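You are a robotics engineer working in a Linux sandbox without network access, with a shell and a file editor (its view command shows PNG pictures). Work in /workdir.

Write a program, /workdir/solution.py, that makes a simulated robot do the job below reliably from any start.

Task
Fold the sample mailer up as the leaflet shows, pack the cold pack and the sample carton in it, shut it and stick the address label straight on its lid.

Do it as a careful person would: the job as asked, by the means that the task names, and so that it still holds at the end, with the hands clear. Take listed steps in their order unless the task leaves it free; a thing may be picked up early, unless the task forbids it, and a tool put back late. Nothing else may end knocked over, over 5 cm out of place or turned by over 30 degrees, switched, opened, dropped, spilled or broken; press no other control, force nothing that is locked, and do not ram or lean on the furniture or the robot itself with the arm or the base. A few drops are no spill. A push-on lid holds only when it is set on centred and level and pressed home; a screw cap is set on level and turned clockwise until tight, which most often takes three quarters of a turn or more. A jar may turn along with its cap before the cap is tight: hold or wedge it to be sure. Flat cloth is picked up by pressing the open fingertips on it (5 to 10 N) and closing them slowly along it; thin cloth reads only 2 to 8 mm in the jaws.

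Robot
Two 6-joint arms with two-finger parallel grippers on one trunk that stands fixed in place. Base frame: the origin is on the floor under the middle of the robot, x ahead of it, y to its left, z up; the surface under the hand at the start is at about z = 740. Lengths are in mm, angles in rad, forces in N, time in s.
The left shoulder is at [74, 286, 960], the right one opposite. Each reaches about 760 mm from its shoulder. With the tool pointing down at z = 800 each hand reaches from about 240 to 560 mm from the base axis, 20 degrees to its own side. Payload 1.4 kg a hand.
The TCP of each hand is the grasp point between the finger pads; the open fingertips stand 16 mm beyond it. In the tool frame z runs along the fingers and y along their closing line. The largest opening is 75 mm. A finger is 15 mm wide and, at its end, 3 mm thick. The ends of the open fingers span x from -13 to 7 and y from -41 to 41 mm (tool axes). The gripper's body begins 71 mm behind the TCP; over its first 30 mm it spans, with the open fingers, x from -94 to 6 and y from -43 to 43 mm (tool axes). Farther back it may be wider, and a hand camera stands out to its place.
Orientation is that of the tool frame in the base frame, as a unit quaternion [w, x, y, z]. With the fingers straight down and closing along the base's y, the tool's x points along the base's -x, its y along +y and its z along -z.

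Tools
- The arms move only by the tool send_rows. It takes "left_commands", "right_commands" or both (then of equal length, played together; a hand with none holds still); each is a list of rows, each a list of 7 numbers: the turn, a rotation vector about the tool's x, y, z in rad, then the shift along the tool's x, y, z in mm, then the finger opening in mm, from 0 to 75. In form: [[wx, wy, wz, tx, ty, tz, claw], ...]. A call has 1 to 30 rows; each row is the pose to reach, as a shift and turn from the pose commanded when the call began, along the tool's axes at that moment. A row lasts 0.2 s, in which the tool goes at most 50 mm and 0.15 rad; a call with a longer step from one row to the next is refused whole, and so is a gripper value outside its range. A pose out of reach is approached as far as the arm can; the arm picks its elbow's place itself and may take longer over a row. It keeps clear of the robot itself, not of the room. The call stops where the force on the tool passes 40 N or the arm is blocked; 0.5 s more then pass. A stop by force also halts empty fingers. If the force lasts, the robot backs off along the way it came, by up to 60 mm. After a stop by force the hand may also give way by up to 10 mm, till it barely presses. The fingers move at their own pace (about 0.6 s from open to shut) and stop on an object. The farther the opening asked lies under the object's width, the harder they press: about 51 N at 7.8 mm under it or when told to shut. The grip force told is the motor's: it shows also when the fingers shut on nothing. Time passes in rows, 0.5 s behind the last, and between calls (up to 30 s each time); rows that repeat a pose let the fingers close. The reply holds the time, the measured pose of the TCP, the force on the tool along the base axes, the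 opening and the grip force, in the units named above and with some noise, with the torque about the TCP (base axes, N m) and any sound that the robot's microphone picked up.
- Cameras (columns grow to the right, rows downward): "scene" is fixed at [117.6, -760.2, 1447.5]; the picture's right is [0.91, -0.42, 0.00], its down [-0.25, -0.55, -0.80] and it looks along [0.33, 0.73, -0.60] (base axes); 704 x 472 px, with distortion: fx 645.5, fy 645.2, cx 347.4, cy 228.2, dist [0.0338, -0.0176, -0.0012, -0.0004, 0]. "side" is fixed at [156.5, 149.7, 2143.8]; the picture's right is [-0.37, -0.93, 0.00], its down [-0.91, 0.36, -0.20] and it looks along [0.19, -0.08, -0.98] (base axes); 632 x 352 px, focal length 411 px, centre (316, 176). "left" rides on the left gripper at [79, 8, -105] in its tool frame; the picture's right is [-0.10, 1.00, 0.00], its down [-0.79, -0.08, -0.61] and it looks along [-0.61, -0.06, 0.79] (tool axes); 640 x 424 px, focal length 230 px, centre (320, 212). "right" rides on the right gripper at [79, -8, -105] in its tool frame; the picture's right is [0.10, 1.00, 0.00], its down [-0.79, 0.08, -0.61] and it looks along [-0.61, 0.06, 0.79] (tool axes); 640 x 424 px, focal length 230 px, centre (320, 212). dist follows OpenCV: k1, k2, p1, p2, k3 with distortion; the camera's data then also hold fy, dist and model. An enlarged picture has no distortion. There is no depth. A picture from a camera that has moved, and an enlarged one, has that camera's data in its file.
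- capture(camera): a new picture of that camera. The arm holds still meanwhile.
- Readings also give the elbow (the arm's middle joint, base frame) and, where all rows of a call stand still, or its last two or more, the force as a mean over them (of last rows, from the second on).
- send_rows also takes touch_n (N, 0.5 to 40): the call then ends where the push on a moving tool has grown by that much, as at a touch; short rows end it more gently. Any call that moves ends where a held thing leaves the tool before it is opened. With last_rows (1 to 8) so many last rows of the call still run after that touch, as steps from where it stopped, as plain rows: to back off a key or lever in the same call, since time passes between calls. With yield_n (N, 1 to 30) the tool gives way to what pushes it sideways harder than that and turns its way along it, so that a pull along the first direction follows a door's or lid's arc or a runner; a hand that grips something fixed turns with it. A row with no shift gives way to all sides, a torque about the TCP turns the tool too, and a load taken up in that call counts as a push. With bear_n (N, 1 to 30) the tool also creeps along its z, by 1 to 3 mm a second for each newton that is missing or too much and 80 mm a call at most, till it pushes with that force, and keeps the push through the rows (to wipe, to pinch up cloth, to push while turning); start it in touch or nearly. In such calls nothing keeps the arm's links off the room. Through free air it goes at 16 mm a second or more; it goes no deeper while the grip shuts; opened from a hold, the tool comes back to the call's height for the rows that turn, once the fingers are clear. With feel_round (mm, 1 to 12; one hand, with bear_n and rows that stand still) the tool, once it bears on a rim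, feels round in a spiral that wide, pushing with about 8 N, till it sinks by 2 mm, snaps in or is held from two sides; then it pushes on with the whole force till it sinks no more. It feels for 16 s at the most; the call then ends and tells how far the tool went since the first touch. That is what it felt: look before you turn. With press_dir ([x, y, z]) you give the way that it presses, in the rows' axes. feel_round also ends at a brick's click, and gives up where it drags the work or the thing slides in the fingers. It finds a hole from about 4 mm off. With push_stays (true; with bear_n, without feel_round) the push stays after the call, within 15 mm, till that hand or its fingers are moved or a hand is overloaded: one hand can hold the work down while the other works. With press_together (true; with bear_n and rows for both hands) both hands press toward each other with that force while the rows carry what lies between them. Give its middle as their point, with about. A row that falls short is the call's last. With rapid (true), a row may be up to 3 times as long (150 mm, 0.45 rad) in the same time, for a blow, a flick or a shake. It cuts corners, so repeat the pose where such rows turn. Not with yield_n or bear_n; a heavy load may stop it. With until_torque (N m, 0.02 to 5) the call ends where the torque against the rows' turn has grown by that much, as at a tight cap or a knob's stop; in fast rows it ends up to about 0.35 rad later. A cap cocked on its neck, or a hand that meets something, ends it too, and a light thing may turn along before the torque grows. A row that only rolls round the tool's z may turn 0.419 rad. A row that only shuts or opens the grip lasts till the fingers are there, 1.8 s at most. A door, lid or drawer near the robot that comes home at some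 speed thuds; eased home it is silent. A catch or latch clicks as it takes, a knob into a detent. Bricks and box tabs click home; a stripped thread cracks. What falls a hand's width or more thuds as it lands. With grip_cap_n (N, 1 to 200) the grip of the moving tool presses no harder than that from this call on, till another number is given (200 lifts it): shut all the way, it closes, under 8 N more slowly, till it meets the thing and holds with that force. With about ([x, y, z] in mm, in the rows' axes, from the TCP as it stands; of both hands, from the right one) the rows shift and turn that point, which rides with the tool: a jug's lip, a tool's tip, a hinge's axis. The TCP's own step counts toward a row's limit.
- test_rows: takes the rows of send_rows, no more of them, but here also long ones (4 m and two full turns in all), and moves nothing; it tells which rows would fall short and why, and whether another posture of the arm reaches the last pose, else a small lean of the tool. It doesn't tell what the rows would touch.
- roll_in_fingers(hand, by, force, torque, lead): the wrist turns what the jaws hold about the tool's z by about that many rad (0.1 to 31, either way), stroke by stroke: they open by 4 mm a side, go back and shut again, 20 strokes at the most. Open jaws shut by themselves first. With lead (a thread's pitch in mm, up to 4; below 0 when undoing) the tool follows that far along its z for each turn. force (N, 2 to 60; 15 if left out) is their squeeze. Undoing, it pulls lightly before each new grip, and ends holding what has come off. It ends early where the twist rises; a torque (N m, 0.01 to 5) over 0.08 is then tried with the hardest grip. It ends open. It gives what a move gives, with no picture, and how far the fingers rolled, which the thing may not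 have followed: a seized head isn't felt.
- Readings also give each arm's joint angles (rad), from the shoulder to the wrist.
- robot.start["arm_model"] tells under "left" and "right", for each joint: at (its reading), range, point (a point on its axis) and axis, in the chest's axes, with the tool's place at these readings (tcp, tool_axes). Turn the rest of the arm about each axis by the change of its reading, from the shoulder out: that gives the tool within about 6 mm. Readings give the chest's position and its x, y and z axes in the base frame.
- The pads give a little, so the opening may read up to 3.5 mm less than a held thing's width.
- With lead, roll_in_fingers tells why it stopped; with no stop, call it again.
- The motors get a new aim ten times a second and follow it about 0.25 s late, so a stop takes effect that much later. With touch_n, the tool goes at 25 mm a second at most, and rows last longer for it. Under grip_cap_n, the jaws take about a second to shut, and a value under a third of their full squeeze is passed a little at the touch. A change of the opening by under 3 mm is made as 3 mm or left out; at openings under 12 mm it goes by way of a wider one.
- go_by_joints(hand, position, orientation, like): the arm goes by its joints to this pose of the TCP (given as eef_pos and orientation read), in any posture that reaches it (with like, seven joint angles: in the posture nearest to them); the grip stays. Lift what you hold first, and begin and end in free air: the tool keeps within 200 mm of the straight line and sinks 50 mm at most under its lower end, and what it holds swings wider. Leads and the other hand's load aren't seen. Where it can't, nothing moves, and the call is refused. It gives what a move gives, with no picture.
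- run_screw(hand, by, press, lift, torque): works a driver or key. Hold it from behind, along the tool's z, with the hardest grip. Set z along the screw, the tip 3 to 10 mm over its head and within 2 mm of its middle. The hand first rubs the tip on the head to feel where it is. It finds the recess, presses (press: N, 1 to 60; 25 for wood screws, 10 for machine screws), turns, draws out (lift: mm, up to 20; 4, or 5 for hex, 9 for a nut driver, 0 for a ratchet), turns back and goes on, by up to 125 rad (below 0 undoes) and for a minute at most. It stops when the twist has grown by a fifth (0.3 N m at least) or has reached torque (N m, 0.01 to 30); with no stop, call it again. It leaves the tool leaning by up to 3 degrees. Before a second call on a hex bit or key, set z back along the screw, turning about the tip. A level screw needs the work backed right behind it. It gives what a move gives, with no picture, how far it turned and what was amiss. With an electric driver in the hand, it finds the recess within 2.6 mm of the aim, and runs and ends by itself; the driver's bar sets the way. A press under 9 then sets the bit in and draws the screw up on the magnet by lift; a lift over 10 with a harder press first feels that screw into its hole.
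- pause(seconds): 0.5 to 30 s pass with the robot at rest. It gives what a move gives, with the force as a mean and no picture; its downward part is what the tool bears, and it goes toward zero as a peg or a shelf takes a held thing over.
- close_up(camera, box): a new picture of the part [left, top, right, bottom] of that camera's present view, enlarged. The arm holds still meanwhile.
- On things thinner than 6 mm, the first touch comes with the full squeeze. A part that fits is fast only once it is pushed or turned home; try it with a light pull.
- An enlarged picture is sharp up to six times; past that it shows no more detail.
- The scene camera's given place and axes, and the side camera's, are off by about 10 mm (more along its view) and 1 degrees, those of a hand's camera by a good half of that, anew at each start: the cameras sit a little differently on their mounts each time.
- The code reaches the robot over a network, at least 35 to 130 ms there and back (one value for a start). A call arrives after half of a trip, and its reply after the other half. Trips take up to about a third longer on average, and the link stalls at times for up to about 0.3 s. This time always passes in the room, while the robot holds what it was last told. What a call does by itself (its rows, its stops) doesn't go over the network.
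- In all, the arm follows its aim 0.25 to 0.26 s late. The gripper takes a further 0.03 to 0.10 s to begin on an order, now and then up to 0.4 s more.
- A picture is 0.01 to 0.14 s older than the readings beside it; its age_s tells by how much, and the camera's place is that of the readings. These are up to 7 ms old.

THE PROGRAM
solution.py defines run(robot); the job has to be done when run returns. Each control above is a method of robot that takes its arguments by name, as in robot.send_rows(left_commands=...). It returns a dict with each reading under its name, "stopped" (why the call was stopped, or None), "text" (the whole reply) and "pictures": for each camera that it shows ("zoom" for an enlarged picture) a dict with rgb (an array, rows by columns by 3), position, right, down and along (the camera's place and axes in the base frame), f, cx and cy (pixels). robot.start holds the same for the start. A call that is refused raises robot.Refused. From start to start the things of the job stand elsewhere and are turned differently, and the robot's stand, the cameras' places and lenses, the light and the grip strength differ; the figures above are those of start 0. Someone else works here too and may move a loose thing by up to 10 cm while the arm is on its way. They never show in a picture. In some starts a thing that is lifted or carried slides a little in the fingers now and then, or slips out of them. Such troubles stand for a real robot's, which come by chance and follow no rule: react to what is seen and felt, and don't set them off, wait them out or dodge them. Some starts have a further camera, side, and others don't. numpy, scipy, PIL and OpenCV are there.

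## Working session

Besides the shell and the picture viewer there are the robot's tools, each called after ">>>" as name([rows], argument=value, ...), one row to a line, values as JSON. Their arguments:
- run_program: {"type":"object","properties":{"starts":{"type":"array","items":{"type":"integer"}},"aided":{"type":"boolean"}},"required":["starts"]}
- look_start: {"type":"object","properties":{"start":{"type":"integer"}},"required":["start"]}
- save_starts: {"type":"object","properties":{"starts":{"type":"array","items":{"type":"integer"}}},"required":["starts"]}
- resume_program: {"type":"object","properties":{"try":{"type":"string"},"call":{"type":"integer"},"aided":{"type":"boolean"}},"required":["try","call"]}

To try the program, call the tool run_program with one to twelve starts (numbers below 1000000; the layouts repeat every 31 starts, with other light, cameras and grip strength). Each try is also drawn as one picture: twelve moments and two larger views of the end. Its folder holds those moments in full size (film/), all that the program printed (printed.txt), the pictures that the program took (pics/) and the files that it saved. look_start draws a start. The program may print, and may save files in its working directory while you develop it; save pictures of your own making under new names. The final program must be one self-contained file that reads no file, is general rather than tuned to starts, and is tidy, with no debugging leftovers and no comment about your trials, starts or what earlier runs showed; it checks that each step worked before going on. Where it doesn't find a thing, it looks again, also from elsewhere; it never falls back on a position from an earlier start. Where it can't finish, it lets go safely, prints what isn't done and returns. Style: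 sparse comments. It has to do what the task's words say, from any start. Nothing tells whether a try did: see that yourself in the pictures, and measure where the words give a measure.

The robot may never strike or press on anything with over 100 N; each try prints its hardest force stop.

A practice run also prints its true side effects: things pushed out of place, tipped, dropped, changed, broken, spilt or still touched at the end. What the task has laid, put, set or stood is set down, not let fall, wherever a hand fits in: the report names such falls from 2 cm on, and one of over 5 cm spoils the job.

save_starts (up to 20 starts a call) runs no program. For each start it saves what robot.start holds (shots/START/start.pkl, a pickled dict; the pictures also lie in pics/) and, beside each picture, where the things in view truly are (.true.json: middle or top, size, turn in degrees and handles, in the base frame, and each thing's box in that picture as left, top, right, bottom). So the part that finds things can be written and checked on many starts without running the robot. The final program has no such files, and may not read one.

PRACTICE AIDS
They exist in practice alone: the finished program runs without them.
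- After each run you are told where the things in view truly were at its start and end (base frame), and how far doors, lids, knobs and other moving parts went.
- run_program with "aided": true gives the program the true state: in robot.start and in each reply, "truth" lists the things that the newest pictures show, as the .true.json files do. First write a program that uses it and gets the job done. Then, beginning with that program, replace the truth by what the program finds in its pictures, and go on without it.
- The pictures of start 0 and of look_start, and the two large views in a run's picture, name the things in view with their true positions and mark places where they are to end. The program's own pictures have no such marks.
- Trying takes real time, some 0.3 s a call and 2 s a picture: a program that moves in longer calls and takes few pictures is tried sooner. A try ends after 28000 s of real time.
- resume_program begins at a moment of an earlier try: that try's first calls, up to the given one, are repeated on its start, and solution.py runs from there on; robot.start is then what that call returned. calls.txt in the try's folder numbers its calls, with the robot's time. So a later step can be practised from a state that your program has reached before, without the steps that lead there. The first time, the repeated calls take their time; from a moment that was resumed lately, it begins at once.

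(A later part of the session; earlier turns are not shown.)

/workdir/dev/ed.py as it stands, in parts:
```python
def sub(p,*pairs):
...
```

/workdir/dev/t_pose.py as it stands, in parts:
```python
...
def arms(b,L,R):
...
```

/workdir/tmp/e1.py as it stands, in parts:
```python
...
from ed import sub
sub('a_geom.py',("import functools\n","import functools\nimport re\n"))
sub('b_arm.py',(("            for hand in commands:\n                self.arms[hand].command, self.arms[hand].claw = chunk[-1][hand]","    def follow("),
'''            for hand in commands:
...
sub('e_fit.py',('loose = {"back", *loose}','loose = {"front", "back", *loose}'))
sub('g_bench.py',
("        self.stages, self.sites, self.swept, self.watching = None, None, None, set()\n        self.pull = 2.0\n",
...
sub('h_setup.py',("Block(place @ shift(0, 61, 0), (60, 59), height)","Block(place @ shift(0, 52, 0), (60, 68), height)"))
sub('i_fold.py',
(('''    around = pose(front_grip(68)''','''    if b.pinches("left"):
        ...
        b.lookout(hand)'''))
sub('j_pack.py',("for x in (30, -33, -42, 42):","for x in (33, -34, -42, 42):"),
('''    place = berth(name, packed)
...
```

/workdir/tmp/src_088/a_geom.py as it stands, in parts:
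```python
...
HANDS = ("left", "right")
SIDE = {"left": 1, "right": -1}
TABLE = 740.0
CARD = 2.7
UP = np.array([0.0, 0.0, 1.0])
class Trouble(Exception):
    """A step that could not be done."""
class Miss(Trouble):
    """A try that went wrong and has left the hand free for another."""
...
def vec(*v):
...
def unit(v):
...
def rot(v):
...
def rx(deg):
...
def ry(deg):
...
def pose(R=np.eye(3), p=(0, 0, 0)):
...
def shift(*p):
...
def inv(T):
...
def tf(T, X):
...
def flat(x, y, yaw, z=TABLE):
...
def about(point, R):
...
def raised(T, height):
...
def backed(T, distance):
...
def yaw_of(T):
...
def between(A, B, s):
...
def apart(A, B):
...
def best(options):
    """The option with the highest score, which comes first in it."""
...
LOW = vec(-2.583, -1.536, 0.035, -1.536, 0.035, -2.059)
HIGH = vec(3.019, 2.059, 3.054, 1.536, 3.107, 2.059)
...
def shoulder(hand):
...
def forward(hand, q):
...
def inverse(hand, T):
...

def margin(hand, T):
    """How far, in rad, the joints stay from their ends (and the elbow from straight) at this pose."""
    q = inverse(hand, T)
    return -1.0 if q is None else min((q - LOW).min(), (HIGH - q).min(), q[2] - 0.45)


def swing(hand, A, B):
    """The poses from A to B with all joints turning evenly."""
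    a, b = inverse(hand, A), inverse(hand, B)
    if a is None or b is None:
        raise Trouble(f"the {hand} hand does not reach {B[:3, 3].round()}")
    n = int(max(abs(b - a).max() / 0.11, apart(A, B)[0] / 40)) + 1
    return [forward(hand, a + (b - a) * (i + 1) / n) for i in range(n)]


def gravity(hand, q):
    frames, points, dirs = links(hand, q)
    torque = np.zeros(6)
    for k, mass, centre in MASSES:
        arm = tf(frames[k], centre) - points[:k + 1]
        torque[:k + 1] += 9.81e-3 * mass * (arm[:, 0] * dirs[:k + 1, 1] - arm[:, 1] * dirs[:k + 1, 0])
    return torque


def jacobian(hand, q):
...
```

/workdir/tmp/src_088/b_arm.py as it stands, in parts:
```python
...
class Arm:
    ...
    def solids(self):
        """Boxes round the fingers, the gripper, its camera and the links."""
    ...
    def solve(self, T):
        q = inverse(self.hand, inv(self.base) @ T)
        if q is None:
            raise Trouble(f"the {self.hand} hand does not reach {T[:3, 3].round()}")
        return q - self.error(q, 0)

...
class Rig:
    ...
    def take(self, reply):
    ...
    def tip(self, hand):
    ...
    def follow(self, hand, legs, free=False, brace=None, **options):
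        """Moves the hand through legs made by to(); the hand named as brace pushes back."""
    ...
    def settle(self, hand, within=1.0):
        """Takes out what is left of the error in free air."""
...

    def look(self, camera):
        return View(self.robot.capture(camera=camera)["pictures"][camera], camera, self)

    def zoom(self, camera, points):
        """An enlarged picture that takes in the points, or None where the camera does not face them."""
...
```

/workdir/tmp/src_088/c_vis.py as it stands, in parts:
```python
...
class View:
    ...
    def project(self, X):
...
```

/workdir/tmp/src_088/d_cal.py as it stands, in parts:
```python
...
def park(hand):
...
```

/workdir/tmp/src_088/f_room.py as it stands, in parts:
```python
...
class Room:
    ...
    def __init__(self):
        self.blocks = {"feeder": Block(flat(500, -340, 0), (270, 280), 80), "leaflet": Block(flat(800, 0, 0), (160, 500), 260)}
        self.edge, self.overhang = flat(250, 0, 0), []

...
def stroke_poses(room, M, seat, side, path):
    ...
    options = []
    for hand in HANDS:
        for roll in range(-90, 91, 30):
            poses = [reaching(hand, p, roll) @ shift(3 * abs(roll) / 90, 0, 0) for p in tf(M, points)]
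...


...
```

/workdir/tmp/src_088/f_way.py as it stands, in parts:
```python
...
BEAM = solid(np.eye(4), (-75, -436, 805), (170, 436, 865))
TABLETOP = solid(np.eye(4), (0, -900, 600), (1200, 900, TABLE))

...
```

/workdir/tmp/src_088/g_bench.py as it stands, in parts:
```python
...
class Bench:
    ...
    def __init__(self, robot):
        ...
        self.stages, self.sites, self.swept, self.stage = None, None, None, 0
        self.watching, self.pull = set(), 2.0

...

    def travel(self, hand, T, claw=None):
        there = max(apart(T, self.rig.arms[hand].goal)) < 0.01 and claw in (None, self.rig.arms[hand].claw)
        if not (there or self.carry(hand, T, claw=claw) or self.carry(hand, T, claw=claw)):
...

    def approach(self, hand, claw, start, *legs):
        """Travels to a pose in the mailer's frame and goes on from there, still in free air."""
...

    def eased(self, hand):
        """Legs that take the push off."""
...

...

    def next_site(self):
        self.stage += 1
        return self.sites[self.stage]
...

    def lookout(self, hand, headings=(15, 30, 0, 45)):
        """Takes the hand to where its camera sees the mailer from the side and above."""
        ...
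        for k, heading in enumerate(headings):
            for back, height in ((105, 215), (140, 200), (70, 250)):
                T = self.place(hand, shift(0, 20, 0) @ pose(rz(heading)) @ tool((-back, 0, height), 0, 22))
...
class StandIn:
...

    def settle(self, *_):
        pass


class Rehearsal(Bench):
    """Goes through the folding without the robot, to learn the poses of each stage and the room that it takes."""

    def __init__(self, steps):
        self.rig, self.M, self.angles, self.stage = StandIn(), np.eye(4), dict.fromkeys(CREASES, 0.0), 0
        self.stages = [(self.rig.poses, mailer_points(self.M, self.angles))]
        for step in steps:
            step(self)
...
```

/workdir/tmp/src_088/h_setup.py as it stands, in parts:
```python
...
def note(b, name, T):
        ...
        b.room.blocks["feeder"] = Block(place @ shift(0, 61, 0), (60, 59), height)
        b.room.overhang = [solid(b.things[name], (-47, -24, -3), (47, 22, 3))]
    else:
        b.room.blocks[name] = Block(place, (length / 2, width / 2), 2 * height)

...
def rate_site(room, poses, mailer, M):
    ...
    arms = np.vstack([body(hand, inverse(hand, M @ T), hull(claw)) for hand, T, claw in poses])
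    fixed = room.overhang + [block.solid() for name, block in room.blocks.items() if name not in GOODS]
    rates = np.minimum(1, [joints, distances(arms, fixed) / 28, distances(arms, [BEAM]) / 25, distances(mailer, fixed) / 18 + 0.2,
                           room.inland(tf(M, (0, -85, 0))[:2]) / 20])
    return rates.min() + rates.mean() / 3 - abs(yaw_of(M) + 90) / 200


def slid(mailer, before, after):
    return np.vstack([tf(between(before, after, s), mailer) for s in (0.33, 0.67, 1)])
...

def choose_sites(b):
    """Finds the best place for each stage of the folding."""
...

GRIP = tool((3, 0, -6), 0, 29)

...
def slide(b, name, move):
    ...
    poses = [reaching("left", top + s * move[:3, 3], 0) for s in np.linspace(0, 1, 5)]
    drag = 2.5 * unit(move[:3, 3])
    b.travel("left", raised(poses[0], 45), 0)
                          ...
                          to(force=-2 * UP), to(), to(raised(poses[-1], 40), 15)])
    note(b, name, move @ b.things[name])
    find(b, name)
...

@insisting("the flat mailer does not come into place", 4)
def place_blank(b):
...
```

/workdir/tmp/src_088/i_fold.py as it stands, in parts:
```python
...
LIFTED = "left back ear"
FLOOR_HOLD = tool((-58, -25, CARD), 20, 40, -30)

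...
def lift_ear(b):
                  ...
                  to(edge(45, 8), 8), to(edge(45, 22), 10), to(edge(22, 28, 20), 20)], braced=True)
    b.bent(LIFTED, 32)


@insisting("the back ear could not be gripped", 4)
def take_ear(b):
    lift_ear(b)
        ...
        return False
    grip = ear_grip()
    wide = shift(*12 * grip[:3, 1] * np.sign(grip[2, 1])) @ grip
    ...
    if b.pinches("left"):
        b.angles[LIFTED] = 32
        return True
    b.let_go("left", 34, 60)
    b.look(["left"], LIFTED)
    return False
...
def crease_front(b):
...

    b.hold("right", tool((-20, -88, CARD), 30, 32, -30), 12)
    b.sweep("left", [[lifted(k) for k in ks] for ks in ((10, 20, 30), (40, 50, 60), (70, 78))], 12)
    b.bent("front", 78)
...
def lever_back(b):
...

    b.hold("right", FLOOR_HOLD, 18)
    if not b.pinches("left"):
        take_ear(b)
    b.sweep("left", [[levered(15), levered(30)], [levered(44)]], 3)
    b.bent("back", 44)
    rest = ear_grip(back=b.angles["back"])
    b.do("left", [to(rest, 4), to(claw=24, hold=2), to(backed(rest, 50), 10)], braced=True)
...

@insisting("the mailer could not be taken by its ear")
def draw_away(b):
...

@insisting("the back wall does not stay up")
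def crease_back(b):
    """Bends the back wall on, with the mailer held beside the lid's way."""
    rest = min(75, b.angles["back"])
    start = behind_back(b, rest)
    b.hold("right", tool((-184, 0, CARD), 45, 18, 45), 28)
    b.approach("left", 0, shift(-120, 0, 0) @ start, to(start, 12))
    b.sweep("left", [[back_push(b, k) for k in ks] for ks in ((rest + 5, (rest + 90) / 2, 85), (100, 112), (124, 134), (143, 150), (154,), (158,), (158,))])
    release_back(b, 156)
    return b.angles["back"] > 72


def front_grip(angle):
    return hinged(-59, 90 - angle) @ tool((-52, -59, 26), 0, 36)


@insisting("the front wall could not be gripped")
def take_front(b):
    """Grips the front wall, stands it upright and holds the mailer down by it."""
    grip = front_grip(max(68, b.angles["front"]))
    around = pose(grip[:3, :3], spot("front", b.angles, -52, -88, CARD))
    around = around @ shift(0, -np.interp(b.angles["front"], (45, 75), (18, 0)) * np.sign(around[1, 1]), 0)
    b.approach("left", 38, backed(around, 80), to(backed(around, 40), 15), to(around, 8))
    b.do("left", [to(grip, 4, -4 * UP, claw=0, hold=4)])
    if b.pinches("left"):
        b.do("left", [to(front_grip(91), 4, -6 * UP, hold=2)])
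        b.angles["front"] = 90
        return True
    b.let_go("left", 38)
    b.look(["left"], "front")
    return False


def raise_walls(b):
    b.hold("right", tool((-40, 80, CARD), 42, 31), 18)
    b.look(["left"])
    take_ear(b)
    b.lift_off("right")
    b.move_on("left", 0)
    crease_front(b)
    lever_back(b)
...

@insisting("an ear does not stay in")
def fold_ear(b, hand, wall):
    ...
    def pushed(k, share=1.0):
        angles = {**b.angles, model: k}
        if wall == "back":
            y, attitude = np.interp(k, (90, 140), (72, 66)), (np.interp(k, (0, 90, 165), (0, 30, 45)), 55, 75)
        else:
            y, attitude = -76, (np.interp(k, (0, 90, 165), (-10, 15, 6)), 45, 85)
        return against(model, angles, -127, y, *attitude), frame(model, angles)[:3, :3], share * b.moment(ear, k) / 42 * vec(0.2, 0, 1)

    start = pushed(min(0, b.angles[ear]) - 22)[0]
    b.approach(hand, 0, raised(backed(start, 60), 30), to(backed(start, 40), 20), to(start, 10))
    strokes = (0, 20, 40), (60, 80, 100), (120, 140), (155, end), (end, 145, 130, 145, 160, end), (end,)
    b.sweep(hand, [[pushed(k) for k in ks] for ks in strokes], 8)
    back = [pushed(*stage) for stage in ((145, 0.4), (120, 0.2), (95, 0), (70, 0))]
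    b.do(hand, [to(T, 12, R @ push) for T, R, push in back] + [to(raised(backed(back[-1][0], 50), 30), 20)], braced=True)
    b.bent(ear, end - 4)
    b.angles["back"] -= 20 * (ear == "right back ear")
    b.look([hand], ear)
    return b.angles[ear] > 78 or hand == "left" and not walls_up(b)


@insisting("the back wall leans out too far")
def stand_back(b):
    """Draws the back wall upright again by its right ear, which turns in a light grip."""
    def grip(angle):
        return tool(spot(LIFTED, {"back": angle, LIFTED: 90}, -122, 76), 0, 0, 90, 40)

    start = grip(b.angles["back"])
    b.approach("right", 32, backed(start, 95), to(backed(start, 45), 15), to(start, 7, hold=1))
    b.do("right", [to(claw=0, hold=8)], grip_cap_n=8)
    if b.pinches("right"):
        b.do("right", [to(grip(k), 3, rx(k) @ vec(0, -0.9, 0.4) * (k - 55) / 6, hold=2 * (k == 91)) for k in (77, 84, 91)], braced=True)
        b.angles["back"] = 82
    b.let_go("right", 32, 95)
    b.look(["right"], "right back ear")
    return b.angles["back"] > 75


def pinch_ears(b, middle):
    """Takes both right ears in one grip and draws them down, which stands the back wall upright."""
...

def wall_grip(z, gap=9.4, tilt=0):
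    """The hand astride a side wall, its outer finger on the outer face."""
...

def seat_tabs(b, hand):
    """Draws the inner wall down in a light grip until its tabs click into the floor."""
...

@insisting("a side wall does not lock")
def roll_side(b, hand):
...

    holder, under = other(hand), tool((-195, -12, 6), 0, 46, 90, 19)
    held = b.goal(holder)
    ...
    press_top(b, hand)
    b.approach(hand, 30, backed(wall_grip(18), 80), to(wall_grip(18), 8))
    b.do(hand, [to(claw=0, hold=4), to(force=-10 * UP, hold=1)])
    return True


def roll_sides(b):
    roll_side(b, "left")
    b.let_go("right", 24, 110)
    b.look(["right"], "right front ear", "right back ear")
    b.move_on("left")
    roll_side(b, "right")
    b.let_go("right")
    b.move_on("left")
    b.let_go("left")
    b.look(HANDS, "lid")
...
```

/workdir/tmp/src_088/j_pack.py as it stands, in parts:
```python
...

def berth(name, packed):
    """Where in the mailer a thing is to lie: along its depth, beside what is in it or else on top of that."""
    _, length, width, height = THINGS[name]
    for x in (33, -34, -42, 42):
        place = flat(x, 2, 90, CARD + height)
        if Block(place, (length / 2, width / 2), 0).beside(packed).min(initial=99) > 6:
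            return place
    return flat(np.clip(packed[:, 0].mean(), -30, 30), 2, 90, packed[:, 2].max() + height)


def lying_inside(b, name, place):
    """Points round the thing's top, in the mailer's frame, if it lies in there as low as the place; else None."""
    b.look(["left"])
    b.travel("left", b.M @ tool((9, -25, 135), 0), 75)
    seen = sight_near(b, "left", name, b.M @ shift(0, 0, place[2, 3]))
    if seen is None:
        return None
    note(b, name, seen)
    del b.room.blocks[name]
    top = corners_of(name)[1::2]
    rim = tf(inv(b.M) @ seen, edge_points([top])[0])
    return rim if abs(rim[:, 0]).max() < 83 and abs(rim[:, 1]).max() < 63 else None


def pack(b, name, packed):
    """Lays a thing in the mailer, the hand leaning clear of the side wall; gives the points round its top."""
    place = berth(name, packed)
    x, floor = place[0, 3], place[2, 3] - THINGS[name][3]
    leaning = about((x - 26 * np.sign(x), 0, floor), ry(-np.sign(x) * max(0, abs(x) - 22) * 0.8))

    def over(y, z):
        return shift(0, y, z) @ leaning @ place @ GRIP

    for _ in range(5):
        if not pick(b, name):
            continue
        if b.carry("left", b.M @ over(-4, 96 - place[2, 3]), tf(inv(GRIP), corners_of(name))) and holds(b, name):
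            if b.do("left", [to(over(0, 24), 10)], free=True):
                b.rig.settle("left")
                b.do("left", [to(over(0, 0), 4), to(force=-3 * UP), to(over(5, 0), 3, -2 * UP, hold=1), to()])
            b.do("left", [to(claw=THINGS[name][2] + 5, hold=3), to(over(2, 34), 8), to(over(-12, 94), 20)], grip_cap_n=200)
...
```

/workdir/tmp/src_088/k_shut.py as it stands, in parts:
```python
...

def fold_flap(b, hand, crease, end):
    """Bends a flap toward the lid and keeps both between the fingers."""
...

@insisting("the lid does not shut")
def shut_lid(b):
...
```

```bash
cd /workdir; diff tmp/src_086/k_shut.py src/k_shut.py; cat dev/ed.py; cat dev/t_choose.py; grep -n "BEAM" src/*.py | cut -c1-150; sed -n 30,109p src/d_cal.py
```

```text
34,36c34
<     b.do(hand, [flap_leg(b, crease, k) for k in FLAP_STAGES if k < end - 5], braced=True)
<     T, _, push, claw, _ = flap_leg(b, crease, end)
<     b.do(hand, [to(T, 5, push, claw if end < 170 else 0, hold=4)])
---
>     b.do(hand, [flap_leg(b, crease, k) for k in FLAP_STAGES if k < end - 5] + [flap_leg(b, crease, end)[:4] + (4,)], braced=True)
41c39,42
<     """Lets the flap spring back slowly, so that it keeps its set."""
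---
>     """Presses a wing flat; lets the flap spring back slowly, so that it keeps its set."""
>     if crease != "tuck":
>         b.do(hand, [to(flap_leg(b, crease, 172)[0], 5, claw=0, hold=4)])
>         b.angles[crease] = 172
51c52,55
<     hold_lid(b)
---
>     if b.angles["right wing"] < 25:
>         hold_lid(b)
>     else:
>         fold_flap(b, "right", "right wing", 160)
56,59c60,64
<     fold_flap(b, "left", "left wing", 163)
<     b.let_go("right", 40, 95)
<     b.look(["right"], "lid")
<     fold_flap(b, "right", "right wing", 172)
---
>     fold_flap(b, "left", "left wing", 160)
>     if b.angles["right wing"] < 90:
>         b.let_go("right", 40, 95)
>         b.look(["right"], "lid")
>         fold_flap(b, "right", "right wing", 160)
def sub(p,*pairs):
    p=p if p[0]=='/' else '/workdir/src/'+p;s=open(p).read()
    for a,b in pairs:
        if isinstance(a,tuple): i=s.index(a[0]);j=s.index(a[1],i) if a[1] else len(s);s=s[:i]+b+s[j:]
        else:
            assert a in s,(p,a);s=s.replace(a,b)
    open(p,'w').write(s)
import sys,time;sys.path.insert(0,'/workdir/dev')
from t_items import *
import pickle
for s in map(int,sys.argv[1:]):
    st=pickle.load(open(f'/workdir/shots/{s}/start.pkl','rb'));t=truth(s);b=Bench(type('R',(),{'start':st}))
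    V=list(b.rig.lenses.values());a,L=find_leaflet(V);b.room.blocks['leaflet']=Block(L@shift(150,0,0),(150,240),260);b.room.edge=find_table_edge(V)[1]
    for n in THINGS: note(b,n,flat(*t[n]['centre'][:2],t[n]['yaw']))
    m=t['sample mailer'];b.M=flat(*m['centre'][:2],m['yaw']);t0=time.time();choose_sites(b);o=f'{s:2d} %.0fs '%(time.time()-t0)
    for M,(poses,ml) in zip(b.sites,Rehearsal([raise_walls, fold_ears, roll_sides, fold_flaps, shut_lid]).stages):
        mg=min(margin(h,M@T) for h,T,c in poses);P=np.vstack([body(h,inverse(h,M@T),hull(c)) for h,T,c in poses if inverse(h,M@T) is not None]+[tf(M,ml)])
        o+='|%.0f %3.0f %4.0f m%.2f b%2.0f f%2.0f l%2.0f'%(*M[:2,3],yaw_of(M),mg,*[min(99,distances(P,x)) for x in([BEAM],[b.room.blocks['feeder'].solid()]+b.room.overhang,[b.room.blocks['leaflet'].solid()])])
        W=[(distances(body(h,inverse(h,M@T),hull(c)),[b.room.blocks['feeder'].solid()]+b.room.overhang),h,T[:3,3]) for h,T,c in poses];w=min(W,key=lambda w:w[0])
        if w[0]<16: o+=' %s%s'%(w[1][0],w[2].round().astype(int).tolist())
    for n in 2*sorted(GOODS,key=lambda g:-b.things[g][1,3]):
        if not well_placed(b,n):
            mv=free_spot(b,n);p=b.things[n][:2,3];note(b,n,mv@b.things[n]);o+=f' {n[:2]}{p.round().astype(int)}>{b.things[n][:2,3].round().astype(int)}'+('' if well_placed(b,n) else '!')
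    print(o,flush=True)
src/c_vis.py:26:        self.robot = [BEAM] + rig.arms["left"].solids() + rig.arms["right"].solids()
src/f_room.py:31:        return [BEAM] + self.overhang + [block.solid() for name, block in self.blocks.items() if name != but]
src/f_way.py:11:BEAM = solid(np.eye(4), (-75, -436, 805), (170, 436, 865))
src/h_setup.py:101:    rates = np.minimum(1, [joints, distances(arms, fixed) / 28, distances(arms, [BEAM]) / 25, distances(mailer, fixed) / 18 + 0.2,
src/l_label.py:25:    solids, options = [BEAM, TABLETOP] + mailer_solids(M, b.angles), []
        return flat(*self.places[-1])

    def add(self, view):
        found = view and find_blank(view, self.blank())
        if found:
            spread = 0.3 * np.linalg.inv(found[1]) + np.diag([0.0012 ** 2] * 3 + [0.4 ** 2] * 3)
            ends = find_finger_ends(view, self.rig.arms[view.name].mount) if view.name in HANDS else None
            view.rgb = None
            self.sights.append((view, len(self.places) - 1, found[0], np.linalg.cholesky(np.linalg.inv(spread)).T, ends))

    def add_fixed(self):
        for name in self.rig.mounts:
            self.add(self.rig.zoom(name, tf(self.blank(), np.c_[1.25 * OUTLINE - (0, 15), 0 * OUTLINE[:, 0]])))

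    def apply(self, x):
        self.unknowns, self.places = x[:len(self.spread)], list(x[len(self.spread):].reshape(-1, 3))
        for (hand, arm), u in zip(self.rig.arms.items(), x[:36].reshape(2, 18)):
            arm.offsets, arm.mount = u[:6], camera_mount(hand) @ twist(u[6:12])
            arm.base = shift(*shoulder(hand)) @ twist(u[12:]) @ shift(*-shoulder(hand))
        for name, u in zip(self.rig.mounts, self.unknowns[36:].reshape(-1, 6)):
            told = self.rig.lenses[name].told
            self.rig.mounts[name] = told @ twist(u) @ inv(told)

    def solve(self):
        """Fits all that is unknown. Where the pictures do not agree, those of the last place are dropped."""
        bent = [FLEX * gravity(v.name, v.q) - LASH * v.sense if v.name in HANDS else None for v, *_ in self.sights]

        def misses(x):
            self.apply(x)
            out = [self.unknowns / self.spread]
            for (view, place, CM, weight, ends), give in zip(self.sights, bent):
                arm = self.rig.arms.get(view.name)
                if arm:
                    camera = arm.base @ forward(view.name, view.q + arm.offsets + give) @ arm.mount
                else:
                    camera = self.rig.mounts[view.name] @ view.told
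                E = inv(camera @ CM) @ flat(*self.places[place])
                out.append(weight @ np.r_[cv2.Rodrigues(E[:3, :3])[0].ravel(), E[:3, 3]])
                if ends is not None:
                    out.append((view.pixels(tf(inv(arm.mount), finger_ends(view.gap))) - ends).ravel() / 0.6)
            return np.concatenate(out)

        x = start = np.concatenate([self.unknowns] + self.places)
        nudges = 1e-3 * np.r_[self.spread, np.ones(3 * len(self.places))]
        for tolerance in (100, 30, 10, 5, 3, 3, 3):
            r = misses(x)
            J = np.stack([(misses(x + nudge) - r) for nudge in np.diag(nudges)], 1)
            w = np.where(np.arange(len(r)) < len(self.spread), 1, 1 / np.sqrt(1 + (r / tolerance) ** 2))
            x = x - nudges * np.linalg.lstsq(J * w[:, None], r * w, rcond=None)[0]
        misfit = np.mean(np.minimum(abs(misses(x)), 10))
        agreed = misfit < 2 and all(sum(view.name == hand for view, *_ in self.sights) >= 4 for hand in HANDS)
        self.apply(x if agreed else start)
        if not agreed:
            self.sights = [sight for sight in self.sights if sight[1] < len(self.places) - 1]
            self.places.pop()
        for arm in self.rig.arms.values():
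            arm.goal = arm.true(arm.aim)
        return agreed

    def tour(self, hand, count, solids):
        """Takes pictures of the blank from postures that differ as much as they can."""
        rig, rng = self.rig, np.random.default_rng(len(self.sights))
        centre = tf(self.blank(), (0, 50, 0))
        poses = []
        for _ in range(1500):
            point = centre + vec(rng.uniform(-170, 70), rng.uniform(-150, 150), rng.uniform(70, 150))
            T = aimed(point, rng.uniform(-90, 90) - 35 * SIDE[hand], rng.uniform(-15, 50), rng.uniform(-35, 35))
            C = T @ camera_mount(hand)
            gaze = unit(C[:3, 2] - 0.25 * C[:3, 1])
            hit = C[:3, 3] + gaze * (TABLE - C[2, 3]) / gaze[2]
            if gaze[2] < -0.65 and np.linalg.norm(hit - centre) < 90 and margin(hand, T) > 0.2:
                if distances(tf(T, hull(60)), solids) > 40:
                    poses.append(T)
        seen = [view.q for view, *_ in self.sights if view.name == hand] or [rig.arms[hand].q]
        for _ in range(min(count, len(poses))):
            T = max(poses, key=lambda T: min(np.linalg.norm(inverse(hand, T) - q) for q in seen))
            way = plan_way(hand, rig.arms[hand].goal, T, solids, 60)
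            rig.follow(hand, [to(P, 0, claw=60) for P in way] + [to(hold=1)], free=True)
            seen.append(rig.arms[hand].q)
            self.add(rig.look(hand))
```

```bash
cd /workdir; cat > tmp/edit1.py <<'EOF'
import sys;sys.path.insert(0,'/workdir/dev')
from ed import sub
sub('a_geom.py',
(('def margin(hand, T):','def gravity('),'''def margin(hand, T):
    """How far, in rad, the joints stay from their ends at this pose; 100 mm of spare reach count as one."""
    q = inverse(hand, T)
    return -1.0 if q is None else min((q - LOW).min(), (HIGH - q).min(), 5.13 - 5.16 * np.cos((q[2] - 0.24) / 2))


def posture(hand, T):
    """The joint angles for a pose. Where the arm is a little too short for it, the hand leans about its tip."""
    axis = unit(np.cross(T[:3, :3] @ (44, 0, 256), T[:3, 3] - shoulder(hand)))
    for lean in np.arange(0, 0.3, 0.005):
        q = inverse(hand, pose(rot(lean * axis) @ T[:3, :3], T[:3, 3]))
        if q is not None and q[2] > 0.48:
            return q
    raise Trouble(f"the {hand} hand does not reach {T[:3, 3].round()}")


def swing(hand, A, B):
    """The poses from A to B with all joints turning evenly."""
    a, b = posture(hand, A), posture(hand, B)
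    n = int(max(abs(b - a).max() / 0.11, apart(A, B)[0] / 40)) + 1
    return [forward(hand, a + (b - a) * (i + 1) / n) for i in range(n)]


'''))
sub('b_arm.py',
('''        q = inverse(self.hand, inv(self.base) @ T)
        if q is None:
            raise Trouble(f"the {self.hand} hand does not reach {T[:3, 3].round()}")
''','''        q = posture(self.hand, inv(self.base) @ T)
'''),
('''    def look(self, camera):''','''    def wait(self, seconds):
        self.take(self.robot.pause(seconds=seconds))

    def look(self, camera):'''))
sub('f_way.py',
('''TABLETOP =''','''TRUNK = [BEAM] + [solid(shift(*shoulder(hand)), (-62, -62, -100), (62, 62, 50)) for hand in HANDS]
TABLETOP ='''),
('''    a, b = inverse(hand, A), inverse(hand, B)
    if a is None or b is None:
        raise Trouble(f"the {hand} hand does not reach {B[:3, 3].round()}")
''','''    a, b = posture(hand, A), posture(hand, B)
'''))
sub('f_room.py',('return [BEAM] + self.overhang','return TRUNK + self.overhang'))
sub('l_label.py',('[BEAM, TABLETOP] + mailer','TRUNK + [TABLETOP] + mailer'))
sub('g_bench.py',
('self.watching, self.pull = set(), 2.0','self.watching, self.pull, self.fetching = set(), 2.0, False'),
(('    def approach(self, hand','    def eased('),'''    def held(self):
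        return any(arm.force.any() or self.pinches(hand) for hand, arm in self.rig.arms.items())

    def lies_still(self):
        """Whether the cameras, as they now stand, show the mailer where it was."""
        M, _, share = fit_mailer(self.pictures(35), self.M, self.angles, ())
        distance, turn = apart(M, self.M)
        return share > 0.52 and distance < 5 and turn < 0.045

    def approach(self, hand, claw, start, *legs):
        """Travels to a pose in the mailer's frame, makes sure that the mailer is still there, and goes on in free air."""
        for last in (False, True):
            if not self.held():
                fetch(self, 35)
            self.travel(hand, self.place(hand, start), claw)
            if last or self.held() or self.lies_still():
                break
            self.look([hand])
        if not self.do(hand, legs, free=True) or apart(self.tip(hand), self.goal(hand))[0] > 12:
            self.do(hand, [to(leg[0], 12) for leg in legs[-2::-1] if leg[0] is not None] + [to(start, 15)])
            self.look([hand])
            raise Miss(f"something is in the {hand} hand's way")

'''),
(('    def next_site(self):\n        self.stage','    def lookout('),'''    def next_stage(self):
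        self.stage += 1

    def off_site(self, within):
        distance, turn = apart(self.M, self.sites[self.stage])
        return max(distance, 180 * turn) > within

    def shove(self, hand, press=12):
        """Takes the mailer to its site with the hand that grips it; tells whether the hand still has it."""
        site = self.sites[self.stage]
        for _ in range(2):
            if self.off_site(9) and self.pinches(hand):
                self.travel(other(hand), park(other(hand)))
                grip = pose(self.goal(hand)[:3, :3], self.tip(hand)[:3, 3])
                there = for_hand(hand, inv(self.M) @ site @ for_hand(hand, grip))
                self.do(hand, self.eased(hand) + [to(raised(grip, 5), 3), to(raised(there, 5), 7, hold=1)])
                self.M = site if self.pinches(hand) else between(self.M, site, 0.5)
                if self.pinches(hand):
                    self.rig.settle(hand, 2)
                    self.do(hand, [to(there, 3, hold=1), to(force=-press * UP, hold=1)])
                    self.look([other(hand)])
        return self.pinches(hand)

    def move_on(self, hand, take, press=12):
        """Brings the mailer to the site of the next stage. Where it slips from the hand, it is taken anew."""
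        self.next_stage()
        for _ in range(3):
            if self.shove(hand, press):
                return self.do(hand, [to(force=-press * UP, hold=1)])
            self.let_go(hand, 38)
            self.look(HANDS, "front")
            take(self, hand)
        raise Trouble("the mailer slips from the fingers")

'''),
('for back, height in ((105, 215), (140, 200), (70, 250)):','for back, height in ((105, 215), (140, 200), (70, 250), (200, 190)):'),
('''    def settle(self, *_):
        pass
''','''    def settle(self, *_):
        pass

    def wait(self, _):
        pass
'''),
(('    def next_site(self):\n        self.rig.poses','    def travel(self, hand, T, claw=None):\n        self.rig.follow'),'''    def next_stage(self):
        self.rig.poses = [(hand, arm.goal, round(arm.claw)) for hand, arm in self.rig.arms.items() if arm.force.any()]
        self.stages.append((self.rig.poses, mailer_points(self.M, self.angles)))

    def off_site(self, _):
        return False

    def shove(self, *_):
        return True

    def lies_still(self):
        return True

'''),
('''        self.stages = [(self.rig.poses, mailer_points(self.M, self.angles))]
''','''        self.stages, self.fetching = [(self.rig.poses, mailer_points(self.M, self.angles))], False
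'''))
sub('h_setup.py',
('''        b.room.overhang = [solid(b.things[name], (-47, -24, -3), (47, 22, 3))]
''','''        b.room.overhang = [solid(b.things[name], (-47, -24, -3), (47, 22, 3))]
        b.room.under = solid(b.things[name], (-47, -24, -height), (47, 22, 0))
'''),
(('    fixed = room.overhang +','def slid('),'''    fixed = room.overhang + [block.solid() for name, block in room.blocks.items() if name not in GOODS]
    rates = np.minimum(1, [joints, distances(arms, fixed) / 28, distances(arms, TRUNK) / 25,
                           distances(mailer, fixed + [room.under]) / 18 + 0.2, room.inland(tf(M, (0, -85, 0))[:2]) / 20])
    return rates.min() + rates.mean() / 3 - abs(yaw_of(M) + 90) / 200


'''),
(('def choose_sites(b):','GRIP = tool('),'''def best_site(rate):
    """The place that is rated highest, and its rating: a coarse search, then a climb from the best few."""
    grid = [flat(x, y, yaw) for x in range(350, 441, 30) for y in range(-60, 221, 40) for yaw in (-100, -90, -80)]
    tops = sorted(((rate(M), M) for M in grid), key=lambda option: -option[0])[:3]
    for size in (1, 1, 0.5, 0.5):
        steps = size * np.vstack([np.eye(3), -np.eye(3)]) * (15, 20, 6)
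        tops = [best([(score, M)] + [(rate(P), P) for P in (flat(*(*M[:2, 3], yaw_of(M)) + step) for step in steps)]) for score, M in tops]
    return best(tops)


def choose_sites(b):
    """Finds the best place for each stage of the job."""
    b.stages = Rehearsal([raise_walls, fold_ears, roll_sides, reach_inside, fold_flaps, shut_lid]).stages

    def rate(k, before, M):
        return rate_site(b.room, b.stages[k][0], slid(b.stages[k][1], before, M), M) - apart(before, M)[0] / 1500

    b.sites = 2 * [best_site(lambda M: min(rate(0, M, M), rate(1, M, M)) + 0.2 * np.clip(rate(2, M, M), 0, 1))[1]]
    for k in range(2, len(b.stages)):
        here = b.sites[-1]
        b.sites.append(best([(rate(k, here, here) + 0.1, here), best_site(lambda M: rate(k, here, M))])[1])
    note_swept(b)


'''),
(('    drag = 2.5 * unit','    note(b, name, move @'),'''    push = (0.35 * unit(move[:3, 3]) - UP) * (12 if name == "cold pack" else 6)
    b.travel("left", raised(poses[0], 45), 0)
    b.rig.follow("left", [to(raised(poses[0], 10), 15, hold=2)], free=True)
    b.rig.follow("left", [to(poses[0], 4), to(force=push * UP, hold=1), *[to(P, 8, push) for P in poses[1:]],
                          to(force=-2 * UP), to(), to(raised(poses[-1], 40), 15)])
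'''),
(('@insisting("the flat mailer does not come into place"',None),'''def push_to_site(b):
    locate_blank(b, "left")
    for within in range(10, 40, 2):
        if not on_site(b, within):
            push_blank(b)
    b.sites[0] = b.M


@insisting("the flat mailer does not come into place", 4)
def place_blank(b):
    clear_goods(b)
    push_to_site(b)
    if not on_site(b, 45):
        return False
    note_swept(b)
    for name in GOODS:
        find(b, name)
    clear_goods(b)
    b.travel("left", park("left"))
    return calibrate(b, 2) and on_site(b, 50)
'''))
sub('f_room.py',('self.edge, self.overhang = flat(250, 0, 0), []','self.edge, self.overhang, self.under = flat(250, 0, 0), [], None'))
sub('i_fold.py',
('    b.bent(LIFTED, 32)\n','    b.bent(LIFTED, 24)\n'),
(('def take_ear(b):','    grip = ear_grip()'),'''def take_ear(b, hand="left"):
    if b.angles[LIFTED] < 12:
        if not b.held():
            b.hold("right", BLANK_HOLD, 18)
        lift_ear(b)
        b.look([hand], LIFTED)
'''),
('FLOOR_HOLD = ','BLANK_HOLD = tool((-40, 80, CARD), 42, 31)\nFLOOR_HOLD = '),
('''        b.angles[LIFTED] = 32
        return True
''','''        b.angles[LIFTED] = 32
        b.lift_off("right")
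        return True
'''),
('''    b.hold("right", FLOOR_HOLD, 18)
    if not b.pinches("left"):
        take_ear(b)
''','''    if not b.pinches("left"):
        take_ear(b)
    b.hold("right", FLOOR_HOLD, 18)
'''),
('''    b.hold("right", tool((-20, -88, CARD), 30, 32, -30), 12)
''','''    if not b.pinches("left"):
        b.let_go("left", 34, 60)
        take_ear(b)
    b.hold("right", tool((-20, -88, CARD), 30, 32, -30), 12)
'''),
(('@insisting("the mailer could not be taken by its ear")','@insisting("an ear does not stay in")'),'''@insisting("the back wall does not stay up")
def crease_back(b):
    """Bends the back wall on and keeps it there until it takes a set, with the mailer held beside the lid's way."""
    fetch(b, 18)
    rest = min(75, b.angles["back"])
    start = behind_back(b, rest)
    b.hold("right", tool((-184, 0, CARD), 45, 18, 45), 25)
    b.approach("left", 0, shift(-120, 0, 0) @ start, to(start, 12))
    b.sweep("left", [[back_push(b, k) for k in ks] for ks in ((rest + 5, (rest + 90) / 2, 85), (100, 112), (124, 134), (142, 147), (151,), (151,))])
    b.rig.wait(30)
    b.bent("back", 168)
    release_back(b, 151)
    return b.angles["back"] > 78


def front_grip(angle):
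    return hinged(-59, 90 - angle) @ tool((-42, -59, 33), 0, 36)


@insisting("the front wall could not be gripped")
def take_front(b, hand):
    """Grips the front wall, stands it upright and holds the mailer down by it."""
    grip = front_grip(max(68, b.angles["front"]))
    around = pose(grip[:3, :3], spot("front", b.angles, -42, -93, CARD))
    around = around @ shift(0, -np.interp(b.angles["front"], (45, 75), (17, 0)) * np.sign(around[1, 1]), 0)
    b.approach(hand, 38, backed(around, 80), to(backed(around, 40), 15), to(around, 8))
    b.do(hand, [to(grip, 4, -4 * UP, claw=0, hold=4)])
    if b.pinches(hand):
        b.do(hand, [to(front_grip(90.5), 4, -6 * UP, hold=2)])
        b.angles["front"] = 90
        return True
    b.let_go(hand, 38)
    b.look([hand], "front")
    return False


def fetch(b, within):
    """Brings an open mailer that no hand holds to its site, if it lies farther off than this."""
    if b.fetching or b.angles["lid"] > 45 or not b.off_site(within):
        return
    b.fetching = True
    if b.angles["front"] < 15:
        push_to_site(b)
    else:
        front, grip = b.angles["front"], front_grip(80)
        hand = best((ease(h, [M @ for_hand(h, grip) for M in (b.M, b.sites[b.stage])], b.room.solids(), hull(38)) + 0.1 * SIDE[h], h) for h in HANDS)[1]
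        take_front(b, hand)
        b.shove(hand, 6)
        b.do(hand, [to(front_grip(max(68, front)), 4, -3 * UP)])
        b.let_go(hand, 38)
        b.angles["front"] = front
        b.look(HANDS, "front")
    b.fetching = False


def raise_walls(b):
    b.hold("right", BLANK_HOLD, 18)
    b.look(["left"])
    lift_ear(b)
    take_ear(b)
    b.move_on("left", take_ear, 0)
    crease_front(b)
    lever_back(b)
    raise_back(b)
    b.next_stage()
    crease_back(b)
    take_front(b, "left")
    b.look(["right"], "front")


'''),
(('    b.angles["back"] -= 20 *','def wall_grip('),'''    if wall == "back":
        b.angles["back"] = min(b.angles["back"], 70)
    b.look([hand], ear)
    return b.angles[ear] > 78


@insisting("the back wall leans out too far")
def stand_back(b, hand):
    """Draws the back wall upright again by its ear, which turns in a light grip."""
    def grip(angle):
        return tool(spot(LIFTED, {"back": angle, LIFTED: 90}, -122, 76), 0, 0, 90, 40)

    start = grip(b.angles["back"])
    b.approach(hand, 32, backed(start, 95), to(backed(start, 45), 15), to(start, 7, hold=1))
    b.do(hand, [to(claw=0, hold=8)], grip_cap_n=8)
    if b.pinches(hand):
        b.do(hand, [to(grip(k), 3, rx(k) @ vec(0, -0.9, 0.4) * (k - 55) / 6, hold=2 * (k == 91)) for k in (77, 84, 91) if k > b.angles["back"]], braced=True)
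        b.angles["back"] = 86
    b.let_go(hand, 32, 95)
    b.look([hand], f"{hand} back ear")
    return b.angles["back"] > 79


def fold_ears(b):
    """Each hand folds the ears on its side while the other one holds the front wall."""
    for hand in ("right", "left"):
        b.move_on(other(hand), take_front)
        for wall in ("back", "front"):
            fold_ear(b, hand, wall)
        if hand == "right":
            take_front(b, "right")
            b.let_go("left", 38)
            b.look(["left"])


'''),
(('def seat_tabs(b, hand):','@insisting("a side wall does not lock")'),'''@insisting("a side wall could not be gripped")
def take_wall(b, hand):
    b.approach(hand, 30, backed(wall_grip(18), 80), to(wall_grip(18), 8))
    b.do(hand, [to(claw=0, hold=4), to(force=-10 * UP, hold=1)])
    if b.pinches(hand):
        return True
    b.let_go(hand)
    b.look([hand])
    return False


def seat_tabs(b, hand):
    """Draws the inner wall down in a light grip until its tabs click into the floor."""
    for grip, push in ((7, 14), (7, 14), (10, 19), (12, 22)):
        b.do(hand, [to(claw=0, hold=7)], grip_cap_n=grip)
        b.do(hand, [to(wall_grip(12), 2, -0.85 * push * UP, hold=1), to(wall_grip(6), 2, -push * UP, hold=2)])
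        if "click" in b.rig.heard:
            break
        b.do(hand, [to(force=-3 * UP), to(claw=17, hold=3), to(wall_grip(22), 4, hold=1)], grip_cap_n=200)
        b.do(hand, [to(claw=0, hold=5)])
    b.do(hand, [to(force=-10 * UP, claw=0, hold=4)], grip_cap_n=200)
    return "click" in b.rig.heard


def press_top(b, hand):
    b.hold(hand, tool((-82.5, -2, 67), 0, 0, 0, 12), 25)
    b.lift_off(hand)


'''),
('''    holder, under = other(hand), tool(''','''    if b.angles["back"] < (84 if hand == "left" else 76):
        stand_back(b, hand)
    holder, under = other(hand), tool('''),
('''    b.approach(hand, 30, backed(wall_grip(18), 80), to(wall_grip(18), 8))
    b.do(hand, [to(claw=0, hold=4), to(force=-10 * UP, hold=1)])
    return True
''','''    take_wall(b, hand)
    return True
'''),
('''    b.let_go("right", 24, 110)
    b.look(["right"], "right front ear", "right back ear")
    b.move_on("left")
    roll_side(b, "right")
    b.let_go("right")
    b.move_on("left")
''','''    b.let_go("right", 38)
    b.look(["right"], "right front ear", "right back ear")
    b.move_on("left", take_wall)
    roll_side(b, "right")
    b.let_go("right")
    b.move_on("left", take_wall)
'''))
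sub('k_shut.py',
(('def fold_flap(b, hand','@insisting("the lid does not shut")'),'''def fold_flap(b, hand, crease):
    """Bends a flap toward the lid and keeps both between the fingers; a wing is pressed flat."""
    end = 122 if crease == "tuck" else 172
    start = flap_leg(b, crease, min(-28, b.angles[crease] - 20))[0]
    b.approach(hand, 75, backed(start, 50), to(start, 15))
    b.do(hand, [flap_leg(b, crease, k) for k in FLAP_STAGES if k < end - 5], braced=True)
    T, _, push, claw, _ = flap_leg(b, crease, end)
    b.do(hand, [to(T, 5, push, claw if crease == "tuck" else 0, hold=4)])
    b.angles[crease] = end


def release_flap(b, hand, crease):
    """Lets the flap spring back slowly, so that it keeps its set."""
    end, rest = b.angles[crease], 0.557 * b.angles[crease]
    legs = [flap_leg(b, crease, k) for k in FLAP_STAGES[::-1] if rest - 30 < k < end - 5]
    b.do(hand, [to(T, 6, claw=claw, hold=1) for T, _, _, claw, _ in legs] + [to(backed(legs[-1][0], 55), 20)])
    b.angles[crease] = rest


@insisting("the lid's flaps do not stay in")
def fold_flaps(b):
    """Folds the wings square. The tuck flap is left wider, for its spring is what keeps the lid shut."""
    fresh = b.angles["right wing"] < 35
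    if fresh:
        hold_lid(b)
    else:
        fold_flap(b, "right", "right wing")
    if b.angles["tuck"] < 52:
        fold_flap(b, "left", "tuck")
        release_flap(b, "left", "tuck")
        b.look(["left"], "tuck", "lid")
    fold_flap(b, "left", "left wing")
    if fresh:
        b.let_go("right", 40, 95)
        b.look([])
        fold_flap(b, "right", "right wing")
    for hand in ("left", "right"):
        release_flap(b, hand, hand + " wing")
    b.look(HANDS, "lid", "tuck", "left wing", "right wing")
    return min(b.angles["left wing"], b.angles["right wing"]) > 82 and b.angles["tuck"] > 50


'''))
sub('j_pack.py',
(('def berth(name, packed):',None),'''def berth(name, packed):
    """Where in the mailer a thing is to lie: along its depth, beside what is in it or else on top of that."""
    _, length, width, height = THINGS[name]
    for x in (36, -31, -42, 42):
        place = flat(x, 2, 90, CARD + height)
        if Block(place, (length / 2, width / 2), 0).beside(packed).min(initial=99) > 6:
            return place
    return flat(np.clip(packed[:, 0].mean(), -30, 30), 2, 90, packed[:, 2].max() + height)


def laying(place, y=0, z=0):
    """The hand's pose with a thing over its place in the mailer, leaning clear of the side wall."""
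    x = place[0, 3]
    return shift(0, y, z) @ about((x - 26 * np.sign(x), 0, place[2, 3] - 9), ry(-np.sign(x) * max(0, abs(x) - 22) * 0.8)) @ place @ GRIP


def reach_inside(b):
    for x in (36, -31):
        for z in (0, 90):
            b.travel("left", b.M @ laying(flat(x, 2, 90, 12), 0, z), 60)


def lying_inside(b, name, place):
    """Points round the thing's top, in the mailer's frame, if it lies in there; else None."""
    b.approach("left", 75, tool((9, -25, 135), 0), to())
    plane = b.M @ shift(0, 0, place[2, 3])
    view = b.rig.zoom("left", tf(plane, 1.9 * corners_of(name)))
    seen = sighting(view, name, plane)
    if seen is None:
        grid = table_grid(-76, 77, -54, 55, 2, 25).reshape(-1, 3)
        patch = grid[sample(view.mask(THINGS[name][0]), view.project(tf(b.M, grid))) > 0.5]
        return patch if len(patch) > 200 else None
    rim = tf(inv(b.M) @ seen, edge_points([corners_of(name)[1::2]])[0])
    if abs(rim[:, 0]).max() < 83 and abs(rim[:, 1]).max() < 63:
        return rim
    b.things[name] = seen
    return None


def put_down(b):
    """Lowers what the left hand holds until it meets something, and lets go of it."""
    T = b.rig.arms["left"].goal
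    b.rig.follow("left", [to(raised(T, TABLE + 3 - T[2, 3]), 5, hold=2)], touch_n=12)
    b.rig.follow("left", [to(claw=75, hold=3), to(raised(b.rig.tip("left"), 50), 12)], grip_cap_n=200)


def bring_over(b, name, place):
    """Carries the thing in the hand to over its place; tells whether it and the mailer are both there."""
    load = tf(inv(GRIP), corners_of(name))
    for last in (False, False, True):
        there = b.carry("left", b.M @ laying(place, -4, 96 - place[2, 3]), load)
        if not holds(b, name):
            return False
        if there and (last or b.lies_still()):
            return True
        b.look(["right"])
        if b.off_site(45):
            return False
    return False


def pack(b, name, packed):
    """Lays a thing in the mailer; gives the points round its top."""
    place = berth(name, packed)
    for _ in range(6):
        fetch(b, 35)
        if not pick(b, name):
            continue
        taken = b.rig.arms["left"].goal
        if bring_over(b, name, place):
            expected = b.rig.tip("left") @ inv(GRIP)
            seen = sight_near(b, "left", name, expected)
            off = 0 if seen is None else np.clip((inv(expected) @ seen)[0, 3], -20, 20)
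            if b.do("left", [to(laying(place, -off, 90 - place[2, 3]), 10), to(laying(place, -off, 24), 10)], free=True):
                b.rig.settle("left")
                b.do("left", [to(laying(place, -off), 4), to(force=-3 * UP), to(laying(place, 5 - off), 3, -2 * UP, hold=1), to()])
            b.do("left", [to(claw=THINGS[name][2] + 5, hold=3), to(laying(place, 2, 34), 8), to(laying(place, -12, 94), 20)], grip_cap_n=200)
        elif holds(b, name):
            b.carry("left", taken, tf(inv(GRIP), corners_of(name)))
            put_down(b)
            continue
        rim = lying_inside(b, name, place)
        if rim is not None:
            return rim
    raise Trouble(f"the {name} could not be packed")


def pack_goods(b):
    packed = np.zeros((0, 3))
    for name in GOODS:
        packed = np.vstack([packed, pack(b, name, packed)])
'''))
sub('m_run.py',
('''    for hand in HANDS:
        if b.rig.arms[hand].force.any()''','''    if b.rig.arms["left"].claw == 0 and b.gap("left") > 40:
        put_down(b)
    for hand in HANDS:
        if b.rig.arms[hand].force.any()'''))
EOF
python tmp/edit1.py; sed -i 's/Rehearsal(\[raise_walls, fold_ears, roll_sides, fold_flaps, shut_lid\]).stages/b.stages/' dev/t_choose.py; grep -n "walls_up\|next_site\|draw_away\|join_ears" src/*.py; cat dev/t_items.py | head -20; (python dev/t_choose.py 5 11 18 20 > tmp/c1.txt 2>&1 &) ; python dev/t_choose.py 0 8 12 15; sleep 5; cat tmp/c1.txt
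```

```text
import sys;sys.path.insert(0,'/workdir/dev')
from opt import *
import json
def truth(s):
    out={}
    for f in glob.glob(f'/workdir/shots/{s}/pics/*.true.json'):
        t=json.load(open(f))
        for x in (t if isinstance(t,list) else t['things']): out[x['name']]=x
    return out
if __name__=='__main__':
  room=Room()
  for s in range(31):
    t=truth(s);L=f'{s:2d} M'+str(t['sample mailer']['centre'][:2])+' %4.0f'%t['sample mailer']['yaw']
    for n in('cold pack','sample carton'):
        if n not in t: L+=' | ?';continue
        c=vec(*t[n]['centre']);y=t[n]['yaw'];d=c[:2]-shoulder('left')[:2];off=wrap(y-np.degrees(np.arctan2(d[1],d[0])),180)
        best=max((min(room.ease('left',[tool((*c[:2],742+z),y+f,tl) for z in(0,90)],75),1)-abs(tl-20)/1000,tl) for f in(0,180) for tl in(20,30,40))
        L+=f" | {c[:2]} {t[n]['size']} r{np.linalg.norm(d):.0f} off{off:4.0f} {best[0]:5.2f} t{best[1]}"
    if 'address label' in t: L+=f" | {t['address label']['centre']} {t['address label']['yaw']}"
    print(L.replace('.0','').replace('. ',' ').replace('.]',']'))
 0 11s |410 -60  -86 m0.28 b99 f41 l14|410 -60  -86 m0.29 b67 f41 l14|410 -60  -86 m0.31 b28 f28 l99|380  50  -90 m0.58 b29 f29 l97|395  50  -90 m0.39 b27 f99 l99|395  50  -90 m0.68 b68 f55 l99|342  60  -90 m0.30 b26 f80 l99 co[280 188]>[280 340] sa[521 118]>[600 340]
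 8 11s |365 -80  -96 m0.24 b93 f22 l16|365 -80  -96 m0.29 b19 f22 l16|402 -10  -90 m0.30 b30 f31 l88|395  70  -90 m0.59 b44 f29 l58|395  70  -90 m0.30 b27 f99 l99|388 100  -90 m0.65 b61 f28 l99|342  80  -90 m0.30 b26 f50 l99 sa[373 404]>[400 460] co[335 244]>[540 380]
12 10s |395 -20  -90 m0.38 b99 f12 l62|395 -20  -90 m0.23 b51 f12 l62|395 -20  -90 m0.30 b23 f17 l99|395 190  -87 m0.32 b54 f36 l99|410 140  -80 m0.33 b26 f98 l99|410 170  -90 m0.41 b82 f32 l99|380 110  -90 m0.22 b54 f17 l99 co[664 233]>[580 340]! co[580 340]>[580 340]!
15 11s |358 -20  -96 m0.36 b88 f22 l13|358 -20  -96 m0.18 b12 f22 l13|440  80  -68 m0.27 b24 f47 l13|425 130  -90 m0.37 b74 f28 l65|425 130  -80 m0.33 b41 f99 l66|388 180  -90 m0.46 b61 f29 l99|365 150  -77 m0.30 b28 f57 l72 co[545 401]>[560 496]
 5 11s |418  20  -86 m0.32 b99 f10 l34|418  20  -86 m0.21 b74 f10 l34|418  20  -86 m0.29 b34 f25 l99|350 190  -80 m0.31 b36 f33 l99|395  60  -90 m0.35 b27 f69 l99|395  60  -90 m0.68 b68 f70 l99|342  70  -90 m0.30 b26 f47 l99
11 11s |410  30  -86 m0.37 b99 f10 l45|410  30  -86 m0.18 b67 f10 l45|402 -10  -90 m0.30 b30 f17 l99|365 180  -84 m0.45 b35 f30 l99|395  60  -90 m0.35 b27 f55 l99|395  60  -90 m0.68 b68 f53 l99|342  70  -90 m0.30 b26 f41 l99 sa[310 416]>[320 491]
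18 10s |395  40  -86 m0.45 b99 f 2 l70|395  40  -86 m0.12 b53 f 2 l70|395  40  -86 m0.19 b16 f20 l99|342 220  -80 m0.26 b28 f24 l99|395  70  -90 m0.30 b27 f48 l99|388  70  -90 m0.64 b61 f31 l99|342  40  -90 m0.30 b26 f29 l99 co[595 405]>[580 480] sa[470 385]>[440 440]
20 11s |365   0  -93 m0.44 b95 f 7 l 9|365   0  -93 m0.14 b21 f 7 l 9|440  40  -83 m0.30 b48 f33 l28|432  60  -90 m0.33 b81 f28 l51|410  30  -90 m0.31 b41 f33 l51|440 140  -86 m0.43 b99 f31 l99|380 110  -80 m0.30 b40 f75 l99 sa[505 362]>[500 400]
```

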